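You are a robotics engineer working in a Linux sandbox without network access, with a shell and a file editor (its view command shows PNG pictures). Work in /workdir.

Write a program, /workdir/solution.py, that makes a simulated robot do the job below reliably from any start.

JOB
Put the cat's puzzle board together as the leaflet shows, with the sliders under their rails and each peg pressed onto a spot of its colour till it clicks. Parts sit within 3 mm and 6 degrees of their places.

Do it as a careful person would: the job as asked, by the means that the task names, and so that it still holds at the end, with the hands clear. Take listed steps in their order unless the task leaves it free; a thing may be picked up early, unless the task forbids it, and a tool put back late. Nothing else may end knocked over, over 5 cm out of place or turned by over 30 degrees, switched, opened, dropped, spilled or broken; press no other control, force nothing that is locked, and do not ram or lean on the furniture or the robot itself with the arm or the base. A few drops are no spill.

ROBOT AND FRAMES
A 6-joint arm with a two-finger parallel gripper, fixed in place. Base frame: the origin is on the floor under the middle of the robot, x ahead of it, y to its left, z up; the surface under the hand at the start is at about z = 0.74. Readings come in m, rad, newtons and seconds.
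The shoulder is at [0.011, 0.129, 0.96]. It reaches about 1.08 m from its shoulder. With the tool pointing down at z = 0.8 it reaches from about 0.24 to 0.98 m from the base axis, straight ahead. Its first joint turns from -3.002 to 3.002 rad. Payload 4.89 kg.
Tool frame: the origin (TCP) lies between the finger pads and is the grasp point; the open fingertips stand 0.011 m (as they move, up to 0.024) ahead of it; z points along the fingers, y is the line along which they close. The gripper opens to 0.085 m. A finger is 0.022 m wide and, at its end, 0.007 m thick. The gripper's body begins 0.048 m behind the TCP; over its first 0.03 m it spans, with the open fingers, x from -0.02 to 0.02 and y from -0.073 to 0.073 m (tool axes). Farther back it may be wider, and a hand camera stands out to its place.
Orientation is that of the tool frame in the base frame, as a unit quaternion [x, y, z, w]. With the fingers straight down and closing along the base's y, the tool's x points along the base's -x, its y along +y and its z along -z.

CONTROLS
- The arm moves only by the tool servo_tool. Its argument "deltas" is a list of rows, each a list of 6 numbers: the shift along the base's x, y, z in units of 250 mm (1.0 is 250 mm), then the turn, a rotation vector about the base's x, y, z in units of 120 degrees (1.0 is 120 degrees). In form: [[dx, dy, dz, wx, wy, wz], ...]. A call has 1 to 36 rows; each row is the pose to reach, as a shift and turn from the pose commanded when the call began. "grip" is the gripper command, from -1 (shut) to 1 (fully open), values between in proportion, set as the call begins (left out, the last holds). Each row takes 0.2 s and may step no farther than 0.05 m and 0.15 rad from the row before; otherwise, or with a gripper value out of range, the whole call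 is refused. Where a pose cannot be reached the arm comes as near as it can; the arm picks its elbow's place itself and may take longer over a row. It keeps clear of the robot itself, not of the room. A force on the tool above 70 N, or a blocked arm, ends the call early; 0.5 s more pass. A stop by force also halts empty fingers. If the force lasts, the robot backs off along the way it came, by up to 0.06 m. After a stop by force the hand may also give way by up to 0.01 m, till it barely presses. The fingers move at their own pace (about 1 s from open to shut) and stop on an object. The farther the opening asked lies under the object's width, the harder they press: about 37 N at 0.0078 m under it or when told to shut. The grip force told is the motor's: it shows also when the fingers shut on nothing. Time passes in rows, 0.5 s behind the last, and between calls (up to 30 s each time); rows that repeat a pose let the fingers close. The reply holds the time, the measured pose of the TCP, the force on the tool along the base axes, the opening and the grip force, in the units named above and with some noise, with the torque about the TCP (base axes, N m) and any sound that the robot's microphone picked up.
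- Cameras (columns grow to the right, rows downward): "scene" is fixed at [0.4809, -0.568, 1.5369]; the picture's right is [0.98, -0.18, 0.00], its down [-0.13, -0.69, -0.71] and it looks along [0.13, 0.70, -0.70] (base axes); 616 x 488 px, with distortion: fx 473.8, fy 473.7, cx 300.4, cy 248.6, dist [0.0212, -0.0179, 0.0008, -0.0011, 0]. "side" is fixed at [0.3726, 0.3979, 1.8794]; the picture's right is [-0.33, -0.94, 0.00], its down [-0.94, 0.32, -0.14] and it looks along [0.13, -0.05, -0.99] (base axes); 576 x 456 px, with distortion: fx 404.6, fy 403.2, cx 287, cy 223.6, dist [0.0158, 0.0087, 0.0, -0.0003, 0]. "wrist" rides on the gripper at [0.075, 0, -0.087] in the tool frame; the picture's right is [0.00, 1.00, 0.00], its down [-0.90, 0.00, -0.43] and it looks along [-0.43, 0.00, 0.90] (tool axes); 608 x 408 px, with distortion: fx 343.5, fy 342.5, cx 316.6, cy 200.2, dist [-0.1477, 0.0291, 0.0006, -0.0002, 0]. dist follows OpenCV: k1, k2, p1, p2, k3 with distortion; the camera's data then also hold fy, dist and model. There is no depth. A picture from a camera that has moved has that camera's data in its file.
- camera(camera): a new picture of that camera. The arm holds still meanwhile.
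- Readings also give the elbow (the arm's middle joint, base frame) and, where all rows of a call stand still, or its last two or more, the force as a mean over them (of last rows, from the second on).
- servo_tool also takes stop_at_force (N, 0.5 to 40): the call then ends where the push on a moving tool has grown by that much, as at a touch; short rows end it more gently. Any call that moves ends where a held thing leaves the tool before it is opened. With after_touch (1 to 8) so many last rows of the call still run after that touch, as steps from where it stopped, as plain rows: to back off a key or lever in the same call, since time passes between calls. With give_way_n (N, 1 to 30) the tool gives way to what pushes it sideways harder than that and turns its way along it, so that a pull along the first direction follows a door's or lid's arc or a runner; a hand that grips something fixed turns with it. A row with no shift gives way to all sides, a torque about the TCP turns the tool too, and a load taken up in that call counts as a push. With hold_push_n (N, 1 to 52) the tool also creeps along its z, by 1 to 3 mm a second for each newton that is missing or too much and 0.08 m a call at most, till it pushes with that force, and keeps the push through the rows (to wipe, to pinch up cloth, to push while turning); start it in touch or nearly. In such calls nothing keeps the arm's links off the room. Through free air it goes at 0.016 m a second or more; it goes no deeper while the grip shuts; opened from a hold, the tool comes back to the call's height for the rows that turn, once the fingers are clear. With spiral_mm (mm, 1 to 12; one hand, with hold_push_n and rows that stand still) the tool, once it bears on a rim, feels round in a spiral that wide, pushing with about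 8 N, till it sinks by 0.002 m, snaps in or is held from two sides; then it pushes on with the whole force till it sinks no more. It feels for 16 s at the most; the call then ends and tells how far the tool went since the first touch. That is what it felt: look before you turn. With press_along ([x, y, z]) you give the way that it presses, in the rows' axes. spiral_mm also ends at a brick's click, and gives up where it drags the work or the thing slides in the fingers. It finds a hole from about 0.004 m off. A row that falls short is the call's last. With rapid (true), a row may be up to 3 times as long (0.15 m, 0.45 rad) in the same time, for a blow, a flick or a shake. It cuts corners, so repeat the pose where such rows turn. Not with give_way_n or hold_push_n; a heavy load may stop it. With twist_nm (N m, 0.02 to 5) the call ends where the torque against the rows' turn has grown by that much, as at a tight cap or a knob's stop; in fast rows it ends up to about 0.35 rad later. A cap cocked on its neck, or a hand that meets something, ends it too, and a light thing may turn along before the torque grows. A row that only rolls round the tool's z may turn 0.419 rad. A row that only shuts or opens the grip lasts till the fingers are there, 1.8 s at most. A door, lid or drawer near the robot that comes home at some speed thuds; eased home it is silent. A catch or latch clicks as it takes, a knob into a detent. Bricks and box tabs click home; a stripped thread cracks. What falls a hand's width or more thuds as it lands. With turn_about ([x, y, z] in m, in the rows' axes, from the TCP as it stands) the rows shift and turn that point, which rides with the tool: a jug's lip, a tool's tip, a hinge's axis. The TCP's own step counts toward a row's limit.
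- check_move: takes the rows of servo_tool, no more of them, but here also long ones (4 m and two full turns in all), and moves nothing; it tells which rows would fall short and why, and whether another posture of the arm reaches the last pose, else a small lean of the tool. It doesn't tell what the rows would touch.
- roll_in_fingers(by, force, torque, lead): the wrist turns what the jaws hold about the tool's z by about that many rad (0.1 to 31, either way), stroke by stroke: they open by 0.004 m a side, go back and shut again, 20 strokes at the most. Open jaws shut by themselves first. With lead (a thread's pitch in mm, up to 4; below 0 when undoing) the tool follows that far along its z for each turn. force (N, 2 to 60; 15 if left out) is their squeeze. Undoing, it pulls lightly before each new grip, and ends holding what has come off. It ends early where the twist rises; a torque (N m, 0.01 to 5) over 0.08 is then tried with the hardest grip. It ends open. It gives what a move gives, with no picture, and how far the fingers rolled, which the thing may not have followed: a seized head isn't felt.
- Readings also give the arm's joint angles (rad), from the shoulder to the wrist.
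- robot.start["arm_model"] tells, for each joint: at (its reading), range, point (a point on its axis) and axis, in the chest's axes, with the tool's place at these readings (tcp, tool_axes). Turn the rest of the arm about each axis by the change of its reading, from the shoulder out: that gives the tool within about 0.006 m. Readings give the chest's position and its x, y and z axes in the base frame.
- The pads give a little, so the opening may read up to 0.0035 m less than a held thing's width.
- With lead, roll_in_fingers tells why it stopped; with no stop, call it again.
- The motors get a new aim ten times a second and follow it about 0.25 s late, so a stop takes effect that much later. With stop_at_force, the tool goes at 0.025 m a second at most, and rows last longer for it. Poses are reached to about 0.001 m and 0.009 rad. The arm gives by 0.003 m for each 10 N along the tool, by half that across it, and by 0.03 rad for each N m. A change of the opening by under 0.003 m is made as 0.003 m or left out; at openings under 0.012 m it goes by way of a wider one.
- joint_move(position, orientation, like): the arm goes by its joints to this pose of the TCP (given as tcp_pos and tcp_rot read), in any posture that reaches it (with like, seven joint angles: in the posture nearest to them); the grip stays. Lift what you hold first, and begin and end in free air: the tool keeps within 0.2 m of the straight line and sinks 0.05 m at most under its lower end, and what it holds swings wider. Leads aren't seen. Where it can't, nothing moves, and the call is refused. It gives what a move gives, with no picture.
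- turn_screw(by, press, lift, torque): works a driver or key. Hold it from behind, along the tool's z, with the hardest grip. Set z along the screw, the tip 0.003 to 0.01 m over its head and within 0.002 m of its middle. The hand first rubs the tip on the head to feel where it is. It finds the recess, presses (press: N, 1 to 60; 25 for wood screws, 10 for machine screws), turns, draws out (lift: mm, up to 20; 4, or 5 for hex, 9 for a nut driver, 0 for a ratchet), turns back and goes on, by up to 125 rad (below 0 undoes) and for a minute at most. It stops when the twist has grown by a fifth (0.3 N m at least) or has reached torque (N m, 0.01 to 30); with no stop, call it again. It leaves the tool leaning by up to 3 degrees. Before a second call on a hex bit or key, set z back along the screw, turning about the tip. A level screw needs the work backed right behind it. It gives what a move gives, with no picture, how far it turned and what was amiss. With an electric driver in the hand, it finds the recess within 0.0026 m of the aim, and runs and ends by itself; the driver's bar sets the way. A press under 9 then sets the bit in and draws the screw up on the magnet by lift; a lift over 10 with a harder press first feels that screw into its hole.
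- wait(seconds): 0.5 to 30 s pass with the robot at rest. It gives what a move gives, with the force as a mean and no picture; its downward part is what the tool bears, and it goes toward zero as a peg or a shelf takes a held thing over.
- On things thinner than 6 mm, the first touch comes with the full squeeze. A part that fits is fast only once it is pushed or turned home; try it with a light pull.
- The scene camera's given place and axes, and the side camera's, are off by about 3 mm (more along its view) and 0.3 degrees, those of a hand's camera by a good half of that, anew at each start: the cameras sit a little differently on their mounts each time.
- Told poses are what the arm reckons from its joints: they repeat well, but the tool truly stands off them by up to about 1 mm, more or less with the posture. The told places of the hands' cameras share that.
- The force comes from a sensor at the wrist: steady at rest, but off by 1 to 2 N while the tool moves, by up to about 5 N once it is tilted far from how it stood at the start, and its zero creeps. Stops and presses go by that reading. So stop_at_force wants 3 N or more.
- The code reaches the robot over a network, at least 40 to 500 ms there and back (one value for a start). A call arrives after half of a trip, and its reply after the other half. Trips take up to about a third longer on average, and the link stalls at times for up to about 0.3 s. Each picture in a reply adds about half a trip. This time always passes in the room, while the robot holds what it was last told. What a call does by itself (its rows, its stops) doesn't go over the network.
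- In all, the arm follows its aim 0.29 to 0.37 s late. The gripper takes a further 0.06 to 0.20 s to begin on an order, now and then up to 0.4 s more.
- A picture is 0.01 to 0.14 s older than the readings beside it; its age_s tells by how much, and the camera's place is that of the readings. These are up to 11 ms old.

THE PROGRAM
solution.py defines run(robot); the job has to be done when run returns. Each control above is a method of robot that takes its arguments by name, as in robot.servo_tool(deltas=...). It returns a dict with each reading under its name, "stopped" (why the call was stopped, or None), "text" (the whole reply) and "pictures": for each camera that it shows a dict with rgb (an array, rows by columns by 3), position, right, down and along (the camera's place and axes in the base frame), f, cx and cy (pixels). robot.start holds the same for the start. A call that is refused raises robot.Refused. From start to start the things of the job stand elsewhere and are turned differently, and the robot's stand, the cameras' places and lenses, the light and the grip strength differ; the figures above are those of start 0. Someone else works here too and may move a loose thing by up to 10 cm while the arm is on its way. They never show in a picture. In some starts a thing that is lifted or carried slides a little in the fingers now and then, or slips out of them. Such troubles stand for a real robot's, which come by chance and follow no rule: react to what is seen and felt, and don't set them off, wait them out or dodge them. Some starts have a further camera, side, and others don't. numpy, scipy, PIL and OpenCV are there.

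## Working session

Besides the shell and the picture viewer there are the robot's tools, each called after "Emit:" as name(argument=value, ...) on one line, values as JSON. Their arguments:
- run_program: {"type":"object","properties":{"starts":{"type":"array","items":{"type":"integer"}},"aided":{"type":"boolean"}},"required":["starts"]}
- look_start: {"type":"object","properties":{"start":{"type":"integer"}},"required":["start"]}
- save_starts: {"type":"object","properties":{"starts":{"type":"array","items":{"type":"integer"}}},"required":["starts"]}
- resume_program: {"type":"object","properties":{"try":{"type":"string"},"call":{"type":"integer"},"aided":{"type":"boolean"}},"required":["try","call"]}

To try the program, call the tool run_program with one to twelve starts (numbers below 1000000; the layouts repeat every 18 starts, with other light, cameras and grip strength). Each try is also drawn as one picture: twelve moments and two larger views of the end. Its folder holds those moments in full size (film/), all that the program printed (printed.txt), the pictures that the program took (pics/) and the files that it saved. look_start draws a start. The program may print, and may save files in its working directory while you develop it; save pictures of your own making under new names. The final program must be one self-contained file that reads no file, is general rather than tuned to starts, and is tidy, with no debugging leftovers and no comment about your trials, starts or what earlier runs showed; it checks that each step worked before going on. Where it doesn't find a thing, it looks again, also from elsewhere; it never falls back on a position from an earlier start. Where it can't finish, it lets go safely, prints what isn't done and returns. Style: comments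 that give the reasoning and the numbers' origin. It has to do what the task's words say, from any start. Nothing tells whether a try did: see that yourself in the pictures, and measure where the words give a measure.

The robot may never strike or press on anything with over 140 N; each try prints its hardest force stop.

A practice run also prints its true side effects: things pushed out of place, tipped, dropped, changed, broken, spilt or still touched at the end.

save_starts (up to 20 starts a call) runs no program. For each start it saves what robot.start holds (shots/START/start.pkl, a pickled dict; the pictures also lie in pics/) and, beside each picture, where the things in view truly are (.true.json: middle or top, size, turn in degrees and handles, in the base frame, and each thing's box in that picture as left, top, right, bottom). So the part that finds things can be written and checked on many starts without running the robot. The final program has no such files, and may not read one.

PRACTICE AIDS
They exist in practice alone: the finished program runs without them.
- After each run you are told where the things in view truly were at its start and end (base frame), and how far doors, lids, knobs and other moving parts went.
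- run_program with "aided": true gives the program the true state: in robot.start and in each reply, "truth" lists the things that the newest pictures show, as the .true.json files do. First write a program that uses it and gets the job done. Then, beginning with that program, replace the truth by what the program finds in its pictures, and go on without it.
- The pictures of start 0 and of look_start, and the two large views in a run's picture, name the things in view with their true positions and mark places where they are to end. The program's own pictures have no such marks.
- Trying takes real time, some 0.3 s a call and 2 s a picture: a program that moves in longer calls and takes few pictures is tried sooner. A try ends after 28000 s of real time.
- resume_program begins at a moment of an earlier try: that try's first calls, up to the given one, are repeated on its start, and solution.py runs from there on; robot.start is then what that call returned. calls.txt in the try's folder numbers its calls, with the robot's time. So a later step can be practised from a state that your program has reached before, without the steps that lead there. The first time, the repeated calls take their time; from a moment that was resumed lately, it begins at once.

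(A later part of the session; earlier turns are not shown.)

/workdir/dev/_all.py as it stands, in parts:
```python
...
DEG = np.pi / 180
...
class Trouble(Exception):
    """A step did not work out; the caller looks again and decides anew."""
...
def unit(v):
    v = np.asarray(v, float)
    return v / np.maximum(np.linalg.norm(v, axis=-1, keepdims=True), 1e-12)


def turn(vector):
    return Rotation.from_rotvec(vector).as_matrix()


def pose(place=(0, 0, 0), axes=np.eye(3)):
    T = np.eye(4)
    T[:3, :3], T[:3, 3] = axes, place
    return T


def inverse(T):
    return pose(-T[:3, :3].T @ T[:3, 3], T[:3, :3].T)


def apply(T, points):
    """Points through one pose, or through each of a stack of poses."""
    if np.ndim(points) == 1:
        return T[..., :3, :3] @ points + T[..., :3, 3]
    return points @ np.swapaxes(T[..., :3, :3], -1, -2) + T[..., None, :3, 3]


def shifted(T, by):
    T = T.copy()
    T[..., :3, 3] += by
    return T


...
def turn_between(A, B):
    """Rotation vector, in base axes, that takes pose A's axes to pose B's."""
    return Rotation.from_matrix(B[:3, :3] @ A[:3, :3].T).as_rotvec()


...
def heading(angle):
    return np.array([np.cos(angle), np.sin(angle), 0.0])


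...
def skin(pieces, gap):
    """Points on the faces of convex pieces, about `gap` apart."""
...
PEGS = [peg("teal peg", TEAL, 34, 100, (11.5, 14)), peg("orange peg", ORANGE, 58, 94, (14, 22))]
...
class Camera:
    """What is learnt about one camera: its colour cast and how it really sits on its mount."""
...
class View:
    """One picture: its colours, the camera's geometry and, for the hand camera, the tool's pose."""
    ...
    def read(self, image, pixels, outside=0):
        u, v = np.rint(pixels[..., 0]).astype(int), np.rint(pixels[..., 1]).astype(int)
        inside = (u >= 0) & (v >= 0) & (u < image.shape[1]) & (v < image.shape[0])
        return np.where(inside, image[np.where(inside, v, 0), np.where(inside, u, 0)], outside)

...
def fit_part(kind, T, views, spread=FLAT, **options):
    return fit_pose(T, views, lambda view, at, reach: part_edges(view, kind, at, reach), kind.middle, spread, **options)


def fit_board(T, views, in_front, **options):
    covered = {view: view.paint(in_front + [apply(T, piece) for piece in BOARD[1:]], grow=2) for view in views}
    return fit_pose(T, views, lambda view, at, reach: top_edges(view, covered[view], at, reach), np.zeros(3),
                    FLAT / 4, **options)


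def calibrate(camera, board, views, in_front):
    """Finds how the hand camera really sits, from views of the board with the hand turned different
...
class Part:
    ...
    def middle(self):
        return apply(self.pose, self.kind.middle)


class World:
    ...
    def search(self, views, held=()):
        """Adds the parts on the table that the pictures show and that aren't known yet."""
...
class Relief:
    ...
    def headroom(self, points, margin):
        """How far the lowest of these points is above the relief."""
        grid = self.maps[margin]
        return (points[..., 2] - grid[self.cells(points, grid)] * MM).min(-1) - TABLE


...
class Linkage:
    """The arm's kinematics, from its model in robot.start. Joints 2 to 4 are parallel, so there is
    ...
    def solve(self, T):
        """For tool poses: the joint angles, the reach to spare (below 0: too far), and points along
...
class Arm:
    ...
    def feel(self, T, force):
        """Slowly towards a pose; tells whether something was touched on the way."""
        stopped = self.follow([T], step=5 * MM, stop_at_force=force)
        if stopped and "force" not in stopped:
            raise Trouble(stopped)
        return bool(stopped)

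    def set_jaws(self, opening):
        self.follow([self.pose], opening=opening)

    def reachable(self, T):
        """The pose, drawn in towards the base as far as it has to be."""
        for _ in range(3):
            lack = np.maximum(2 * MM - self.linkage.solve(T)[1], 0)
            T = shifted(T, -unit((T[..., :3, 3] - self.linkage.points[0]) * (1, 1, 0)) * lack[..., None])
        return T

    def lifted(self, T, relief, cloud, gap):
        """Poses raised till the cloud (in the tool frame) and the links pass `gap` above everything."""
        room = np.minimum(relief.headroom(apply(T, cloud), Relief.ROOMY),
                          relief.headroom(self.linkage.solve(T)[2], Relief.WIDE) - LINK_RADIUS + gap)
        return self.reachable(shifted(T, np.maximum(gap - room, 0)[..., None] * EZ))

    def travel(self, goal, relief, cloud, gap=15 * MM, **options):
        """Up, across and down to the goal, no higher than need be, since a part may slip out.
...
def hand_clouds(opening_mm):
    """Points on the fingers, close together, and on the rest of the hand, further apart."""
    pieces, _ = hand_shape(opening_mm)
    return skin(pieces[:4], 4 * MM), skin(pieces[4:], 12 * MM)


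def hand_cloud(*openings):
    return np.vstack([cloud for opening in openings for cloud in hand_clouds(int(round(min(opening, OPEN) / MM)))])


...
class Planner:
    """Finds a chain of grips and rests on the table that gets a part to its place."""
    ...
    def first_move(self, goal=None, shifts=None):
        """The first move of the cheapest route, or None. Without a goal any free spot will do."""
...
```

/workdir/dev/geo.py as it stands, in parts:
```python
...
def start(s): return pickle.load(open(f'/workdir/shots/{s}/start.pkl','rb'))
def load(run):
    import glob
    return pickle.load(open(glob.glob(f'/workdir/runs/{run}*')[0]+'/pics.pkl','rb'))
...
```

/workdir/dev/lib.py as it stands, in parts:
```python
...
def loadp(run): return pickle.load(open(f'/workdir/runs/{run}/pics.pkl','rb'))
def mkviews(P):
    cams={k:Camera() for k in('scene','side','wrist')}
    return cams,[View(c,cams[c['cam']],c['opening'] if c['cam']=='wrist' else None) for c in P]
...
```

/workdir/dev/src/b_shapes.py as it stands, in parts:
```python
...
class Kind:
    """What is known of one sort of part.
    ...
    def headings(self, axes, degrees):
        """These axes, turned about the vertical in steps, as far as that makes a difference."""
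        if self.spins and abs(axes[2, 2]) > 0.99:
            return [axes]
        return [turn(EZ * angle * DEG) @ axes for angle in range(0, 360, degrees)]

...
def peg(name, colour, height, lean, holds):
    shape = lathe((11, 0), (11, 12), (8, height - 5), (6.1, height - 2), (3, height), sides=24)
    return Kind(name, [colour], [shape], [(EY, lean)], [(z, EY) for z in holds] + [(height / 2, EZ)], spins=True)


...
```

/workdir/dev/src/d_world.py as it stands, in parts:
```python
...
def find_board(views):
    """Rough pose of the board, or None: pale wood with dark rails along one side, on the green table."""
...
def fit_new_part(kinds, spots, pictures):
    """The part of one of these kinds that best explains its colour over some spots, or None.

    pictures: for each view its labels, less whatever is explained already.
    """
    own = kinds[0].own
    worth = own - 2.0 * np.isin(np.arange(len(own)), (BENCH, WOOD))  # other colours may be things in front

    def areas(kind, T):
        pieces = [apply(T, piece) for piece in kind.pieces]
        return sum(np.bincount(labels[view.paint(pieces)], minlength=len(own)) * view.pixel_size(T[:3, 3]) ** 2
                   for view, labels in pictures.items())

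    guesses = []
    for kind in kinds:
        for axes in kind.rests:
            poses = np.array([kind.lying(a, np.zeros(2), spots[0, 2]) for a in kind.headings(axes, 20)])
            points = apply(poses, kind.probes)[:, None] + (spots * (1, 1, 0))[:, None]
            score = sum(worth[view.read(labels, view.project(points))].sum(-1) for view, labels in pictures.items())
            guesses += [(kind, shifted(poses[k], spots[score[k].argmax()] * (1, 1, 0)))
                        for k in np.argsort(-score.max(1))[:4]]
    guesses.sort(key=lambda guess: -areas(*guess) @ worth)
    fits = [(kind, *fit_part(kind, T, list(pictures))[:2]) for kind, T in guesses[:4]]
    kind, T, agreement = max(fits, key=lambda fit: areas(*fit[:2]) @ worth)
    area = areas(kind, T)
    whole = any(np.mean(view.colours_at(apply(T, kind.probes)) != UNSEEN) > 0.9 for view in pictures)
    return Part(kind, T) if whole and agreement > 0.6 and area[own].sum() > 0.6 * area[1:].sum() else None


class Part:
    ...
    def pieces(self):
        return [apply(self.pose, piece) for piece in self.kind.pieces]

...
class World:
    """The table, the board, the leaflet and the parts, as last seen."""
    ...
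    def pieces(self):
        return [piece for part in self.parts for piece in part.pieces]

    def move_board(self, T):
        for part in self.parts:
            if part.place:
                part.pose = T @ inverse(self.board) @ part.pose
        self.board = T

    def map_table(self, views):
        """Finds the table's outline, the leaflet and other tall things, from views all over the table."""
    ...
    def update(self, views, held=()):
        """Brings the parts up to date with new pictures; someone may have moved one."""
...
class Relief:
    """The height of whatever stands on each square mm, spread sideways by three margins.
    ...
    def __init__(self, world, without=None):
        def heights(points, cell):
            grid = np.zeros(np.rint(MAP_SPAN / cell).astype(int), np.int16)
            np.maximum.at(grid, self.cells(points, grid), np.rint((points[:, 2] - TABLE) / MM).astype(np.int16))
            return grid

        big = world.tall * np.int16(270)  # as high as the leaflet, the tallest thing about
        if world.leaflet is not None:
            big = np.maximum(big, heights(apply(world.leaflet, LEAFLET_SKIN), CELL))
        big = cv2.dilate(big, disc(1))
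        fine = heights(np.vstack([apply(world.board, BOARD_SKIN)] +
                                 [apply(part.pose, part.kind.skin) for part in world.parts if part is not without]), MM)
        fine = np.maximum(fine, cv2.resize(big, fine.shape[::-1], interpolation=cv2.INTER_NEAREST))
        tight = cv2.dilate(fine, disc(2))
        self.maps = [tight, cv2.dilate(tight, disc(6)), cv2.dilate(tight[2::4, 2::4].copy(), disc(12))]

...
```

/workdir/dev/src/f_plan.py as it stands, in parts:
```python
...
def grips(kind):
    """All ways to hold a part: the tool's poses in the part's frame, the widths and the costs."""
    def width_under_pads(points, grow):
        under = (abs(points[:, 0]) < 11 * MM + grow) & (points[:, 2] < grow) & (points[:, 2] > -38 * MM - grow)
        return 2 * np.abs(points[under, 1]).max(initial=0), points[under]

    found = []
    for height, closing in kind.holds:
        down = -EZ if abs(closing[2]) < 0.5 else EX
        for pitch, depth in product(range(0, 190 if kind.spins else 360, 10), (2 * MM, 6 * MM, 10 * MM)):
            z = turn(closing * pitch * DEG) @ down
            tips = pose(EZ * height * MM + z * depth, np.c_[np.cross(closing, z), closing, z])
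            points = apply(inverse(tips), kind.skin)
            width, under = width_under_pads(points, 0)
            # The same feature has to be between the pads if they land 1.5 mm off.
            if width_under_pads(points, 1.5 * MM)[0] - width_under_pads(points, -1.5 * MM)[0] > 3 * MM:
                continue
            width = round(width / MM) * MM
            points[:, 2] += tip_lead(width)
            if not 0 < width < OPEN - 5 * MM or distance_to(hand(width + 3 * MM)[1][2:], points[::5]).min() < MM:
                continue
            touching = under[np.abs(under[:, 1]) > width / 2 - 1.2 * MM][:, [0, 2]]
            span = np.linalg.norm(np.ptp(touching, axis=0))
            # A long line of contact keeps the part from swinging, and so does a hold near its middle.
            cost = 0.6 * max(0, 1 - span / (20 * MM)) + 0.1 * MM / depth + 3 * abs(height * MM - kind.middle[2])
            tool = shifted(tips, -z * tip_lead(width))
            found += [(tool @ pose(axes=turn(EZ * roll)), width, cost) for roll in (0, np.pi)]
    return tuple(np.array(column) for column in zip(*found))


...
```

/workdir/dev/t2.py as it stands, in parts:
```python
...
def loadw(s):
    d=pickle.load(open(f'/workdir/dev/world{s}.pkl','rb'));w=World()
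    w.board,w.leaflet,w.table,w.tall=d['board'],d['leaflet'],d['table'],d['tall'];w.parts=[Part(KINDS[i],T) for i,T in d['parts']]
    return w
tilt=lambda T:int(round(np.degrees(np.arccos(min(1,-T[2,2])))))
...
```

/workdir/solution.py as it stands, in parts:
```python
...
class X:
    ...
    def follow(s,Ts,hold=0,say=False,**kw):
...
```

View /workdir/dev/v/p.png

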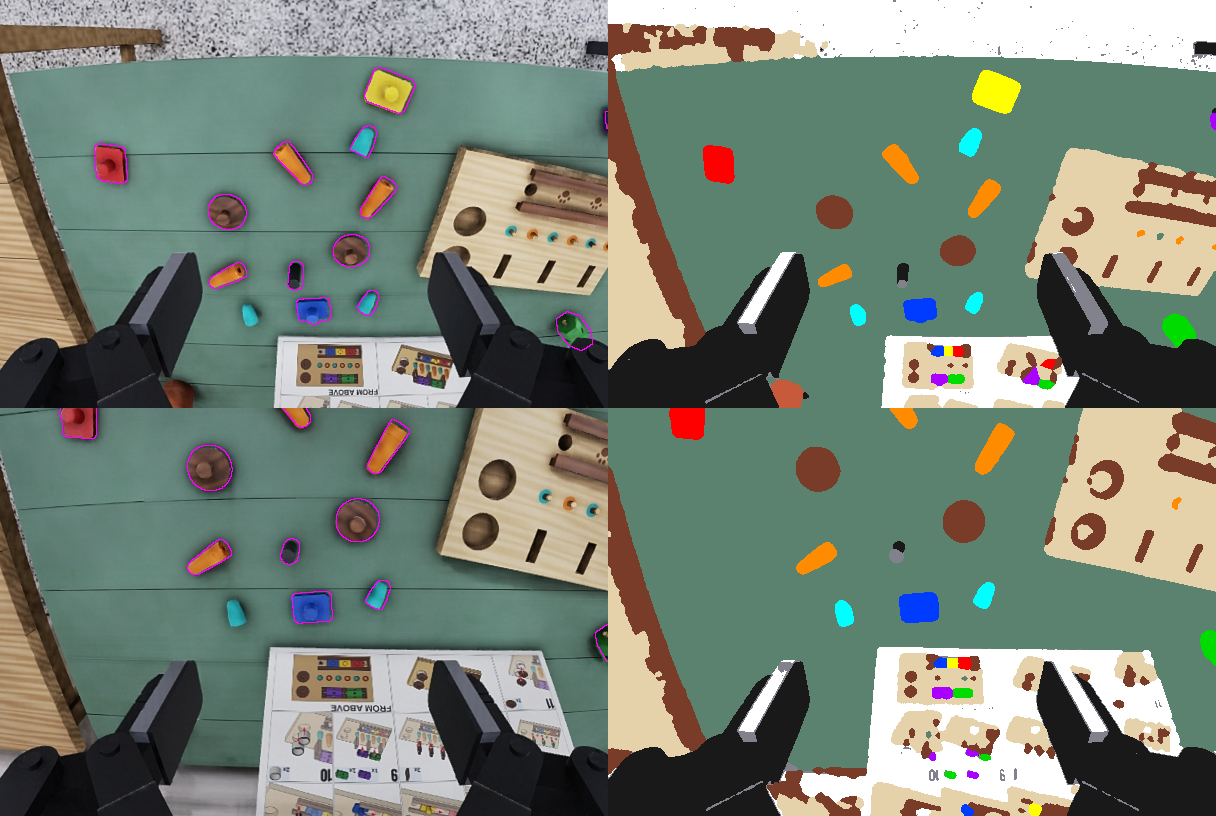

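```bash
cd /workdir/dev && cat > t0.py <<'E'
from t2 import *
import _all
P=loadp('006_start17');cams,V=mkviews(P);w=loadw(17)
calibrate(cams['wrist'],w.board,V[3:12],[])
of=_all.fit_part
def f(kind,T,views,**k):
    r=of(kind,T,views,**k)
    if kind is PEGS[0]: print(T[:3,3],T[:3,2],'->',r[0][:3,3],r[0][:3,2],r[1:],len(views))
    return r
_all.fit_part=f
w.search(V[3:12]);print(len(w.parts))
for s,xy in((4,(0.891,-0.671)),(9,(0.968,0.008))):
    w=loadw(s);L=Linkage(pickle.load(open(f'/workdir/shots/{s}/start.pkl','rb')))
    p=min(w.parts,key=lambda p:np.linalg.norm(p.middle[:2]-xy));pl=Planner(L,w,p)
    print(s,p.middle,'axis',p.pose[:3,2],'radial',unit(p.middle*(1,1,0)-(0.06,0,0)),np.hypot(p.middle[0]-.06,p.middle[1]),w.leaflet[:3,3],w.leaflet[:3,0],[(q.kind.name,(q.middle-p.middle)*1000) for q in w.parts if 0<np.linalg.norm(q.middle-p.middle)<0.15],apply(inverse(w.board),p.middle))
    tools=((p.pose@p.kind.alike)[:,None]@pl.grips).reshape(-1,4,4);wd=np.tile(pl.widths,len(p.kind.alike))
    ok=(-tools[:,2,2]>np.cos(56*DEG))&(abs(tools[:,2,1])<0.3);tools=tools[ok];wd=wd[ok]
    q,sp,links=L.solve(tools)
    for k in np.argsort(-sp)[:60]:
        T=tools[k];sh,wi=hand_clouds(int(round(wd[k]*1000))),hand_clouds(int(round(wd[k]*1000))+10)
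        fr=pl.relief.headroom(apply(T,np.vstack([sh[0],wi[0]])),0)
        if fr>-0.004 and sp[k]>-0.015: print('  w',wd[k],'tilt',tilt(T),'roll',round(T[2,1],2),'spare %.0f q6 %.2f'%(sp[k]*1000,q[k,5]),'fing %.1f body %.1f links %.0f'%(1000*fr,1000*pl.relief.headroom(apply(T,wi[1]),1),1000*pl.relief.headroom(links[k],2)-48))
E
python t0.py
```

```text
[ 0.846 -0.424  0.753] [-0.925 -0.337 -0.174] -> [ 0.848 -0.425  0.753] [-0.96  -0.218 -0.174] (np.float64(0.9032258064516129), 93) 4
[ 0.817 -0.426  0.753] [ 0.985  0.    -0.174] -> [ 0.82  -0.427  0.753] [ 0.975 -0.138 -0.174] (np.float64(0.5517241379310345), 87) 4
[ 0.818 -0.424  0.753] [ 0.925 -0.337 -0.174] -> [ 0.82  -0.426  0.753] [ 0.973 -0.151 -0.174] (np.float64(0.5909090909090909), 88) 4
[ 0.821 -0.419  0.753] [ 0.754 -0.633 -0.174] -> [ 0.82  -0.426  0.753] [ 0.968 -0.183 -0.174] (np.float64(0.6091954022988506), 87) 4
19
4 [ 0.891 -0.671  0.75 ] axis [ 0.048 -0.984 -0.174] radial [ 0.778 -0.628  0.   ] 1.0674789081055507 [ 0.898 -0.218  0.74 ] [1.    0.017 0.   ] [] [-0.139  0.538  0.01 ]
9 [0.968 0.008 0.75 ] axis [-0.056  0.996 -0.07 ] radial [1.    0.009 0.   ] 0.907592295613578 [1.034 0.13  0.74 ] [ 0.998 -0.07   0.   ] [('upright', array([ 6.709, 83.151, 32.713])), ('teal peg', array([ 14.115, -73.808,   0.177]))] [0.077 0.128 0.01 ]
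```

```bash
cd /workdir/dev && python - <<'E'
p='/workdir/dev/src/b_shapes.py'
s=open(p).read()
s=s.replace('''    return Kind(name, [colour], [shape], [(EY, lean)], [(z, EY) for z in holds] + [(height / 2, EZ)], spins=True)''','''    # Where a lying peg is hard to get at, the jaws may also close on it askew, or on its two ends.
    lying = turn(EY * lean * DEG)
    askew = [(11, heading(angle * DEG) @ lying) for angle in (55, 70, 110, 125)] + [(height / 2, lying[0])]
    return Kind(name, [colour], [shape], [(EY, lean)], [(z, EY) for z in holds] + askew, spins=True)''')
open(p,'w').write(s)
p='/workdir/dev/src/f_plan.py'
s=open(p).read()
s=s.replace('''        down = -EZ if abs(closing[2]) < 0.5 else EX
        for pitch, depth in product(range(0, 190 if kind.spins else 360, 10), (2 * MM, 6 * MM, 10 * MM)):
''','''        askew = abs(closing[2]) > 0.01
        down = -kind.rests[1][2] if askew else -EZ
        pitches = range(-50, 60, 10) if askew else range(0, 190 if kind.spins else 360, 10)
        for pitch, depth in product(pitches, (2 * MM, 6 * MM, 10 * MM)):
''')
s=s.replace('''            if width_under_pads(points, 1.5 * MM)[0] - width_under_pads(points, -1.5 * MM)[0] > 3 * MM:''','''            if not askew and width_under_pads(points, 1.5 * MM)[0] - width_under_pads(points, -1.5 * MM)[0] > 3 * MM:''')
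s=s.replace('''            tool = shifted(tips''','''            cost += askew * (1 + abs(closing[2] * closing[1]) * (3 - depth / (5 * MM)))
            tool = shifted(tips''')
open(p,'w').write(s)
p='/workdir/dev/src/d_world.py'
s=open(p).read()
s=s.replace("kind.headings(axes, 20)","kind.headings(axes, 30)").replace("np.argsort(-score.max(1))[:4]]","np.argsort(-score.max(1))[:6]]").replace("in guesses[:4]]","in guesses[:6]]")
s=s.replace("key=lambda fit: areas(*fit[:2]) @ worth)","key=lambda fit: fit[2] * max(areas(*fit[:2]) @ worth, 0))")
open(p,'w').write(s)
E
python t1.py 2 4 5 6 7 9 > /tmp/a.txt & python t1.py 10 12 13 14 16 17 > /tmp/b.txt; wait; cat /tmp/a.txt /tmp/b.txt | grep -v "mount\|rough" | cut -c1-150 | paste - - ; python t2.py 4 9 14 17
```

```text
  times [3.1 2.5 0.3 3.3 3.4] 19 [] [ 1.078 -0.022]	   ['board d=[-0.3  0.2 -0.5] yaw -91.03/-91.0']
  times [2.6 2.3 1.  3.1 3.7] 19 [] [ 0.898 -0.218]	   ['board d=[ 0.7 -0.5 -0.5] yaw -173.11/-173.0']
  times [2.5 2.2 0.4 3.5 3.6] 19 [] [1.054 0.162]	   ['board d=[ 0.1  0.2 -0.5] yaw -93.79/-94.0']
  times [2.6 2.3 0.2 3.3 3. ] 19 [] [0.966 0.062]	   ['board d=[ 0.5 -1.3 -0.5] yaw -90.03/-90.0']
  times [2.7 2.2 0.3 3.2 3.2] 19 [] [ 1.058 -0.018]	   ['board d=[ 0.6 -0.5 -0.5] yaw -89.11/-89.0']
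  times [2.4 2.1 0.2 3.3 3.7] 19 [] [1.034 0.13 ]	   ['board d=[ 0.1 -0.9 -0.5] yaw -89.13/-89.0']
  times [2.9 2.3 0.5 3.4 3.7] 19 [] [ 0.99  -0.022]	   ['board d=[ 0.2  0.5 -0.5] yaw -90.04/-90.0']
  times [2.6 2.2 0.9 3.2 3.7] 19 [] [ 1.022 -0.018]	   ['board d=[-1.2 -0.3 -0.5] yaw -95.03/-95.0']
  times [2.6 2.3 0.4 3.2 4.9] 19 [] [ 0.99 -0.07]	   ['board d=[ 0.7  0.5 -0.5] yaw 84.19/84.0']
  times [2.7 2.3 0.2 2.9 3.1] 19 [] [1.03 0.07]	   ['board d=[-0.3 -0.8 -0.5] yaw -90.67/-91.0']
  times [2.7 2.2 0.4 3.  3.1] 19 [] [0.978 0.002]	   ['board d=[-1.  -0.5 -0.5] yaw 1.37/1.0']
  times [2.5 2.3 0.2 3.1 3.2] 19 [] [ 0.898 -0.174]	   ['board d=[ 0.6  0.9 -0.5] yaw -99.77/-100.0']
[('red slider', 2130), ('yellow slider', 2130), ('blue slider', 2130), ('stop pin', 342), ('teal peg', 558), ('orange peg', 558), ('upright', 808), ('purple drum', 432), ('green drum', 432), ('cup', 228), ('cover', 184)] 2.8691320419311523 [842, 920]
4 27 moves 12 s
  teal peg: [9.3 w30 t50>50 sp6] [3.5 w22 t50>50 sp172] [0.3 w22 t0>0 sp172]
  teal peg: [5.6 w22 t0>0 sp28] [3.5 w22 t50>50 sp319] [0.3 w22 t0>0 sp163]
9 28 moves 14 s
  red slider: [2.9 w19 t30>30 sp12] [0.2 w19 t0>0 sp279]
  blue slider: [1.3 w19 t20>20 sp21]
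  teal peg: [5.6 w22 t10>10 sp52] [3.5 w22 t50>50 sp90] [0.3 w22 t0>0 sp299]
  orange peg: [6.6 w59 t20>5 sp103] [3.0 w22 t44>50 sp114] [0.1 w21 t0>0 sp224]
  upright: [0.7 w14 t10>10 sp11]
  cup: [0.6 w46 t10>10 sp14]
14 29 moves 13 s
  red slider: [0.8 w19 t10>10 sp23]
  teal peg: [5.5 w22 t0>0 sp72] [3.4 w22 t50>50 sp123] [0.2 w22 t0>0 sp210]
  teal peg: [6.9 w22 t50>50 sp6] [3.5 w22 t50>50 sp73] [0.3 w22 t0>0 sp210]
  orange peg: [5.1 w22 t4>4 sp45] [3.0 w22 t44>50 sp96] [0.1 w21 t0>0 sp277]
  upright: [2.4 w14 t30>30 sp27] [0.0 w14 t0>0 sp275]
17 26 moves 11 s
  orange peg: [5.1 w22 t4>4 sp89] [3.0 w22 t44>50 sp159] [0.1 w21 t0>0 sp347]
```

```bash
cd /workdir/dev && cat > src/g_job.py <<'E'


# ---------------------------------------------------------------- the job

DOWN = np.diag([-1.0, 1, -1])  # fingers straight down, camera on the robot's side
OVERHEAD = TABLE + 0.34  # the tool's height for surveys: above the leaflet and anything else on a table


class Job:
    def __init__(self, robot):
        self.robot, self.arm, self.world, self.camera = robot, Arm(robot), World(), Camera()
        self.held = self.hold = None  # the part in the jaws, and its pose in the tool frame

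    # ------------------------------------------------------------ looking

    def picture(self):
        view = View(self.robot.camera(camera="wrist")["pictures"]["wrist"], self.camera, self.arm.opening)
        self.arm.pose = pose(self.arm.pose[:3, 3], view.tool[:3, :3])
        return view

    def overview(self, middle):
        """Six pictures from overhead that cover the table round a point."""
        arm, views = self.arm, []
        arm.move(arm.reachable(shifted(arm.pose, EZ * max(OVERHEAD - arm.pose[2, 3], 0))), within=5 * MM)
        side = np.sign(arm.pose[1, 3] - middle[1]) or 1
        for dx, dy in (-0.17, 0.33), (-0.17, 0), (-0.17, -0.33), (0.03, -0.33), (0.03, 0), (0.03, 0.33):
            goal = arm.reachable(pose((middle[0] + dx, middle[1] + side * dy, OVERHEAD), DOWN))
            arm.travel(goal, Relief(World()), hand_cloud(OPEN), opening=OPEN, pause=1)
            views.append(self.picture())
        return views

    def view_from_above(self, point, roll, distance):
        """A picture with the point in its middle, the fingers straight down and rolled by `roll`."""
        axes, relief, cloud = turn(EZ * roll) @ DOWN, Relief(self.world), hand_cloud(self.arm.opening, OPEN)
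        goal = self.arm.reachable(pose(point - axes @ (LENS + distance * LENS_AXES[:, 2]), axes))
        self.arm.travel(self.arm.lifted(goal, relief, cloud, 30 * MM), relief, cloud, opening=OPEN, pause=1)
        return self.picture()

    def survey(self):
        world = self.world
        fixed = [View(picture, Camera()) for name, picture in self.robot.start["pictures"].items() if name != "wrist"]
        guess = find_board(fixed)
        views = self.overview(np.array([0.75, 0]) if guess is None else guess[:3, 3])
        world.board = find_board(views)
        if world.board is None:
            raise Trouble("the board is nowhere to be seen")
        world.map_table(views)
        close = [self.view_from_above(world.board[:3, 3], roll * DEG, 0.32) for roll in (-85, 0, 85)]
        world.board = fit_board(world.board, close, [], reaches=(12, 8, 5))[0]
        world.board = calibrate(self.camera, world.board, views + close, [])
        world.search(views + close)

    def look(self):
        """Takes a picture and brings the board, the held part and the loose parts up to date with it."""
        view, world = self.picture(), self.world
        held = []
        if self.held:
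            T, agreement, count = fit_part(self.held.kind, view.tool @ self.hold, [view], IN_HAND, axes=view.tool[:3, :3])
            note("in hand", self.held.kind.name, inverse(view.tool) @ T, self.hold, agreement, count)
            if agreement > 0.5:
                self.hold = inverse(view.tool) @ T
            held = [apply(view.tool @ self.hold, piece) for piece in self.held.kind.pieces]
        T, agreement, count = fit_board(world.board, [view], world.pieces() + held)
        note("board", "", T, world.board, agreement, count)
        if count > 60 and agreement > 0.6:
            world.move_board(T)
        world.update([view], held)
        return view

    # ------------------------------------------------------------ taking and setting down

    def cloud(self):
        cloud = hand_cloud(self.arm.opening)
        return np.vstack([cloud, apply(self.hold, self.held.kind.skin[::3])]) if self.held else cloud

    def pick(self, part, move):
        arm, world = self.arm, self.world
        grip = inverse(part.pose) @ move.start @ move.grip
        relief, cloud = Relief(world), hand_cloud(arm.opening, OPEN)
        tool = part.pose @ grip
        arm.travel(arm.lifted(shifted(tool, -BACK * tool[:3, 2]), relief, cloud, 15 * MM), relief, cloud,
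                   opening=OPEN, pause=1)
        self.look()
        if part not in world.parts:
            raise Trouble(f"the {part.kind.name} is no longer where it was")
        note("pick", part.kind.name, part.pose @ grip, tool)
        tool, opening = part.pose @ grip, min(move.width + PLAY, OPEN)
        arm.set_jaws(opening)
        relief, cloud = Relief(world), hand_cloud(opening)
        above = arm.lifted(shifted(tool, EZ * 5 * MM), relief, cloud, 6 * MM)
        arm.travel(above, relief, cloud, gap=6 * MM)
        if arm.feel(tool, 7) and arm.pose[2, 3] > tool[2, 3] + 2.5 * MM:
            raise Trouble(f"the fingers met something on the way to the {part.kind.name}")
        arm.set_jaws(move.width - 4 * MM if part.kind is CUP else 0)
        if not 0.6 * move.width - 3 * MM < arm.opening < move.width + 3 * MM:
            raise Trouble(f"the jaws didn't get the {part.kind.name}")
        # The jaws draw the part into their middle.
        self.held, self.hold = part, inverse(arm.pose) @ part.pose
        self.hold[1, 3] = inverse(grip)[1, 3]
        self.like = inverse(part.pose) @ move.start
        world.parts.remove(part)

    def let_go(self, rise):
        arm, part = self.arm, self.held
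        part.pose = arm.pose @ self.hold
        self.world.parts.append(part)
        self.held = None
        arm.set_jaws(min(arm.opening + PLAY + 2 * MM, OPEN))
        arm.move(arm.reachable(shifted(arm.pose, EZ * rise)), within=5 * MM, step=0.02)

    def set_down(self, T):
        arm, part = self.arm, self.held
        tool = T @ inverse(self.hold)
        arm.travel(shifted(tool, EZ * 20 * MM), Relief(self.world), self.cloud(), pause=1)
        self.look()
        tool = T @ inverse(self.hold)
        arm.move(shifted(tool, EZ * 5 * MM))
        touched = arm.feel(shifted(tool, -EZ * 4 * MM), 5)
        note("down", touched, arm.pose, tool)
        self.let_go(20 * MM)
        part.pose = T

    # ------------------------------------------------------------ putting in

    def insert(self, place, end):
        arm, world, part = self.arm, self.world, self.held
        seat = inverse(world.board) @ end

        def tool_at(offset):
            return world.board @ shifted(seat, offset) @ inverse(self.hold)

        arm.travel(arm.reachable(tool_at(place.way + EZ * 30 * MM)), Relief(world), self.cloud(), pause=1)
        self.look()
        arm.move(tool_at(place.way + EZ * 5 * MM), pause=1)
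        self.look()
        arm.move(tool_at(place.way + EZ * 2.5 * MM), within=0.3 * MM)
        if part.kind in SLIDERS:
            touched = arm.feel(tool_at(place.way - EZ * 3 * MM), 4)
            note("touch", touched, arm.pose, tool_at(place.way))
            rise = EZ * (arm.pose[2, 3] - tool_at(place.way)[2, 3] + 0.7 * MM)
            arm.move(tool_at(place.way + rise), within=0.3 * MM)
            touched = arm.feel(tool_at(rise), 6)
            note("slid", touched, arm.pose, tool_at(rise))
        else:
            touched = arm.feel(tool_at(-EZ * 10 * MM), 6)
            note("touch", touched, arm.pose, tool_at(np.zeros(3)))
            if part.kind in PEGS or arm.pose[2, 3] > tool_at(place.way)[2, 3] - 4 * MM:
                arm.follow([arm.pose], pause=9, hold_push_n=45 if part.kind in PEGS else 10, spiral_mm=3)
                note("pushed", "", arm.pose, tool_at(np.zeros(3)))
                arm.feel(shifted(arm.pose, -EZ * 5 * MM), 3)
        self.let_go(45 * MM)
        part.place = place
        view = self.look()
        T, agreement, count = fit_part(part.kind, part.pose, [view], FREE / 5)
        note("placed", part.kind.name, inverse(world.board) @ T, seat, agreement, count)

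    def choose(self, place):
        world = self.world
        goal, way = world.board @ place.pose, world.board[:3, :3] @ place.way
        parts = sorted((part for part in world.parts if part.kind is place.kind and not part.place),
                       key=lambda part: np.linalg.norm(part.middle - self.arm.pose[:3, 3]))
        for part in parts:
            move = Planner(self.arm.linkage, world, part).first_move(goal, (0 * way, way, way + EZ * 30 * MM))
            if move:
                return part, move
        raise Trouble(f"no way to take a {place.kind.name}")

    def work(self):
        self.survey()
        for place in PLACES:
            for _ in range(6):
                try:
                    part, move = self.choose(place)
                    note("move", part.kind.name, move)
                    self.pick(part, move)
                    if move.last:
                        self.insert(place, move.end @ inverse(self.like))
                        break
                    self.set_down(move.end @ inverse(self.like))
                except Trouble as why:
                    print("TROUBLE", why)
                    if self.held:
                        self.look()
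                        return
                    self.arm.set_jaws(0.05)
                    self.arm.move(self.arm.reachable(shifted(self.arm.pose, EZ * 0.06)), within=5 * MM)
                    self.look()


IN_HAND = np.array([2 * MM, 0.5 * MM, 0.5 * MM, 0.3 * DEG, 1 * DEG, 3 * DEG])


def run(robot):
    Job(robot).work()
E
cat > debug.py <<'E'


# ======== development only ========
import pickle as _pk, time as _tm
np.set_printoptions(precision=1, suppress=True, linewidth=200)
_LOG = []
_STATE = {"t": 0, "n": 0, "job": None}


def note(tag, what="", A=None, B=None, *more):
    if isinstance(A, Move):
        tilt = lambda T: round(float(np.degrees(np.arccos(min(1, -T[2, 2])))))
        print(f"\n== {what} t={_STATE['t']} call {_STATE['n']} cost {A.cost:.1f} w {A.width*1000:.0f} tilt {tilt(A.start@A.grip)}>{tilt(A.end@A.grip)} last {A.last} at {np.round(A.start[:3,3]*1000)}")
    elif A is not None:
        print(f"  # {tag} {what} d={(A[:3,3]-B[:3,3])*1000} r={np.degrees(turn_between(B,A))}", *[round(float(m), 2) for m in more])
    else:
        print("  #", tag, what)


class _Spy:
    def __init__(s, r):
        s.r, s.start, s.Refused = r, r.start, r.Refused

    def __getattr__(s, name):
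        f = getattr(s.r, name)

        def call(**k):
            r = f(**k)
            _STATE["n"] += 1
            j = _STATE["job"]
            if name == "camera":
                w = j.world
                _LOG.append(dict(n=_STATE["n"], cam=k["camera"], opening=j.arm.opening, truth=r.get("truth"), board=w.board, mount=j.camera.mount,
                                 leaflet=w.leaflet, parts=[(KINDS.index(p.kind), p.pose, PLACES.index(p.place) if p.place else None) for p in w.parts],
                                 held=(KINDS.index(j.held.kind), j.hold) if j.held else None))
                _pk.dump(_LOG, open("log.pkl", "wb"))
                print(f"  {_STATE['n']} picture")
            else:
                _STATE["t"] = r["time"]
                known = ("time", "tcp_", "ft_force", "wrist_torque", "opening", "finger_force", "joint", "elbow", "chest", "truth")
                extra = " | ".join(l for l in r["text"].splitlines() if not l.startswith(known))[:330]
                o = {a: (round(b, 2) if isinstance(b, float) else b) for a, b in k.items() if a != "deltas"}
                print(f"  {_STATE['n']} t={r['time']} rows {len(k.get('deltas', []))} {o or ''} p={np.array(r['tcp_pos'])*1000} F={r['ft_force']} o={r['opening']*1000:.1f}/{r['finger_force']} {extra}")
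            return r
        return call


_init = Job.__init__


def _spy_init(self, robot):
    _STATE["job"] = self
    _init(self, _Spy(robot))


Job.__init__ = _spy_init
E
cat > build.sh <<'E'
#!/bin/sh
cd /workdir/dev
if [ "$1" = final ]; then cat src/*.py | grep -v '^ *note(' > ../solution.py; else cat src/*.py debug.py > ../solution.py; fi
python -c "import ast;ast.parse(open('/workdir/solution.py').read())" && wc -l ../solution.py
E
chmod +x build.sh
python - <<'E'
p='/workdir/dev/src/d_world.py'
s=open(p).read()
s=s.replace('''        fine = heights(np.vstack([apply(world.board, BOARD_SKIN)] +
                                 [apply(part.pose, part.kind.skin) for part in world.parts if part is not without]), MM)
''','''        skins = [apply(part.pose, part.kind.skin) for part in world.parts if part is not without]
        fine = heights(np.vstack(skins + [np.zeros((0, 3)) if world.board is None else apply(world.board, BOARD_SKIN)]), MM)
''')
open(p,'w').write(s)
E
./build.sh
```

```text
1339 ../solution.py
```

Emit:
run_program(starts=[17], aided=true)

```text
start 17: the program ran to its end; ended at 788 s after 540 calls; force stops 0; side effects: none; picture: runs/007_start17/film.png
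truly, at the start (base frame, m): puzzle board middle [0.672, 0.011, 0.758], turned -100.0 degrees; red slider middle [0.572, -0.602, 0.753], turned -9.0 degrees; yellow slider middle [0.481, -0.232, 0.753], turned 71.0 degrees; blue slider middle [0.827, -0.325, 0.753], turned 94.0 degrees; stop pin middle [0.743, -0.351, 0.761], turned 134.0 degrees; notched upright middle [0.614, 0.228, 0.782], turned 100.0 degrees; notched upright middle [0.676, 0.351, 0.782], turned -57.0 degrees; notched upright middle [0.897, 0.373, 0.782], turned 5.0 degrees; green treat drum middle [0.89, 0.156, 0.759], turned 45.0 degrees; purple treat drum middle [0.494, 0.11, 0.759], turned 113.0 degrees; treat cup middle [0.551, 0.338, 0.758], turned -81.0 degrees; cup cover middle [0.708, -0.269, 0.755], turned -127.0 degrees; treat cup middle [0.545, 0.247, 0.758], turned -97.0 degrees; cup cover middle [0.644, -0.444, 0.755], turned 104.0 degrees; tall orange peg middle [0.624, -0.24, 0.75], turned -30.0 degrees; short teal peg middle [0.831, -0.429, 0.75], turned -167.0 degrees
truly, at the end (base frame, m): puzzle board middle [0.674, 0.012, 0.758], turned -99.0 degrees; red slider middle [0.627, 0.125, 0.777], turned 81.0 degrees; yellow slider middle [0.619, 0.075, 0.777], turned 81.0 degrees; blue slider middle [0.611, 0.026, 0.777], turned 81.0 degrees; stop pin middle [0.603, -0.025, 0.768], turned 161.0 degrees; notched upright middle [0.757, 0.128, 0.789], turned 82.0 degrees; notched upright middle [0.744, 0.047, 0.789], turned -99.0 degrees; notched upright middle [0.732, -0.034, 0.789], turned -99.0 degrees; green treat drum middle [0.751, 0.088, 0.82], turned 82.0 degrees; purple treat drum middle [0.739, 0.007, 0.819], turned 81.0 degrees; treat cup middle [0.653, -0.104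, 0.765], turned -127.0 degrees; cup cover middle [0.718, -0.114, 0.791], turned -119.0 degrees; treat cup middle [0.717, -0.114, 0.765], turned -126.0 degrees; cup cover middle [0.653, -0.103, 0.791], turned 128.0 degrees; tall orange peg middle [0.697, 0.145, 0.793], turned -101.0 degrees; short teal peg middle [0.668, -0.038, 0.781], turned -7.0 degrees
tool got
  519 t=764.5 rows 1 {'grip': -0.28} p=[ 718.4 -114.8  815.4] F=[1.2, -0.3, 0.7] o=30.3/0.0 mean force: [0.77, 0.01, 0.93]
  520 t=765.9 rows 3  p=[ 718.5 -114.6  860.4] F=[0.5, 0.2, 0.0] o=30.3/0.0 
  521 picture
  # board  d=[ 0.7 -1.5  0. ] r=[0.  0.  0.4] 0.98 52.0
  # placed cover d=[ 0.5 -0.   3.1] r=[ 1.6 -5.4  0.1] 0.54 120.0

== cover t=765.9 call 521 cost 0.1 w 19 tilt 0>0 last True at [ 644. -444.  740.]
  522 t=769.2 rows 10 {'grip': 1.0} p=[ 643.8 -443.8  846.3] F=[0.4, 0.3, 0.2] o=85.3/0.0 
  523 picture
  # board  d=[0. 0. 0.] r=[0. 0. 0.] 0.0 0.0
  # pick cover d=[0.4 0.1 0. ] r=[0.  0.  4.2]
  524 t=770.9 rows 1 {'grip': -0.32} p=[ 644.1 -443.7  846.4] F=[0.4, 0.4, 0.2] o=28.9/0.1 mean force: [0.45, 0.39, 0.33]
  525 t=772.0 rows 2  p=[ 644.4 -443.9  800. ] F=[0.1, 0.4, 1.2] o=28.9/0.1 
  526 t=773.8 rows 5 {'stop_at_force': 7} p=[ 644.7 -443.1  776.8] F=[1.2, -0.8, 1.9] o=28.9/0.0 
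  527 t=775.2 rows 1 {'grip': -1.0} p=[ 644.7 -443.5  778.9] F=[0.1, 0.1, 6.6] o=18.4/38.9 mean force: [-0.14, 0.13, 6.32]
  528 t=776.2 rows 1  p=[ 644.6 -443.3  791.1] F=[0.7, 0.2, -0.4] o=18.4/38.8 
  529 t=778.9 rows 10  p=[ 653.2 -101.9  853. ] F=[-0.2, -0.9, 0.9] o=18.4/38.6 
  530 picture
  # in hand cover d=[-0.2  0.3 -0.3] r=[ 0.   0.  -1.5] 0.79 82.0
  # board  d=[ 0.8 -1.5  0. ] r=[0.  0.  0.4] 1.0 41.0
  531 t=780.2 rows 2  p=[ 653.  -101.8  827.7] F=[0.3, -0.1, 1.3] o=18.4/38.4 
  532 picture
  # in hand cover d=[ 0.3 -0.1  0.1] r=[-0.  -1.2  0.4] 0.42 89.0
  # board  d=[ 0.8 -1.8  0. ] r=[0.  0.  0.4] 1.0 37.0
  533 t=781.3 rows 1  p=[ 651.9 -101.4  824.4] F=[0.2, 0.0, 1.1] o=18.4/39.6 
  534 t=782.2 rows 1  p=[ 653.2 -101.8  825.4] F=[0.3, 0.7, 0.9] o=18.4/38.5 
  535 t=783.1 rows 1  p=[ 653.1 -101.8  825.4] F=[0.5, -0.1, 0.8] o=18.4/38.7 
  536 t=784.0 rows 1  p=[ 652.6 -102.7  825.3] F=[0.6, 0.5, 0.7] o=18.4/38.7 
  537 t=785.5 rows 4 {'stop_at_force': 6} p=[ 652.9 -102.6  815.1] F=[1.5, -0.1, 2.3] o=18.4/38.5 stopped in row 4: the force on the tool changed by as much as was asked; the commanded pose now lies on the row's line, as far along as the tool got
  # touch True d=[ 0.2 -0.8 -1.5] r=[ 0.  0. -0.]
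  538 t=786.8 rows 1 {'grip': -0.28} p=[ 652.5 -101.5  815. ] F=[0.0, -0.2, 1.0] o=30.9/0.0 mean force: [0.41, -0.27, 1.27]
  539 t=788.1 rows 3  p=[ 652.7 -101.5  860.5] F=[0.2, 0.2, 1.0] o=30.9/0.0 
  540 picture
  # board  d=[ 1.  -1.8  0. ] r=[0.  0.  0.4] 1.0 47.0
  # placed cover d=[ 0.2 -0.8  0.5] r=[ 7.3 -0.6 -0.7] 0.65 118.0
```

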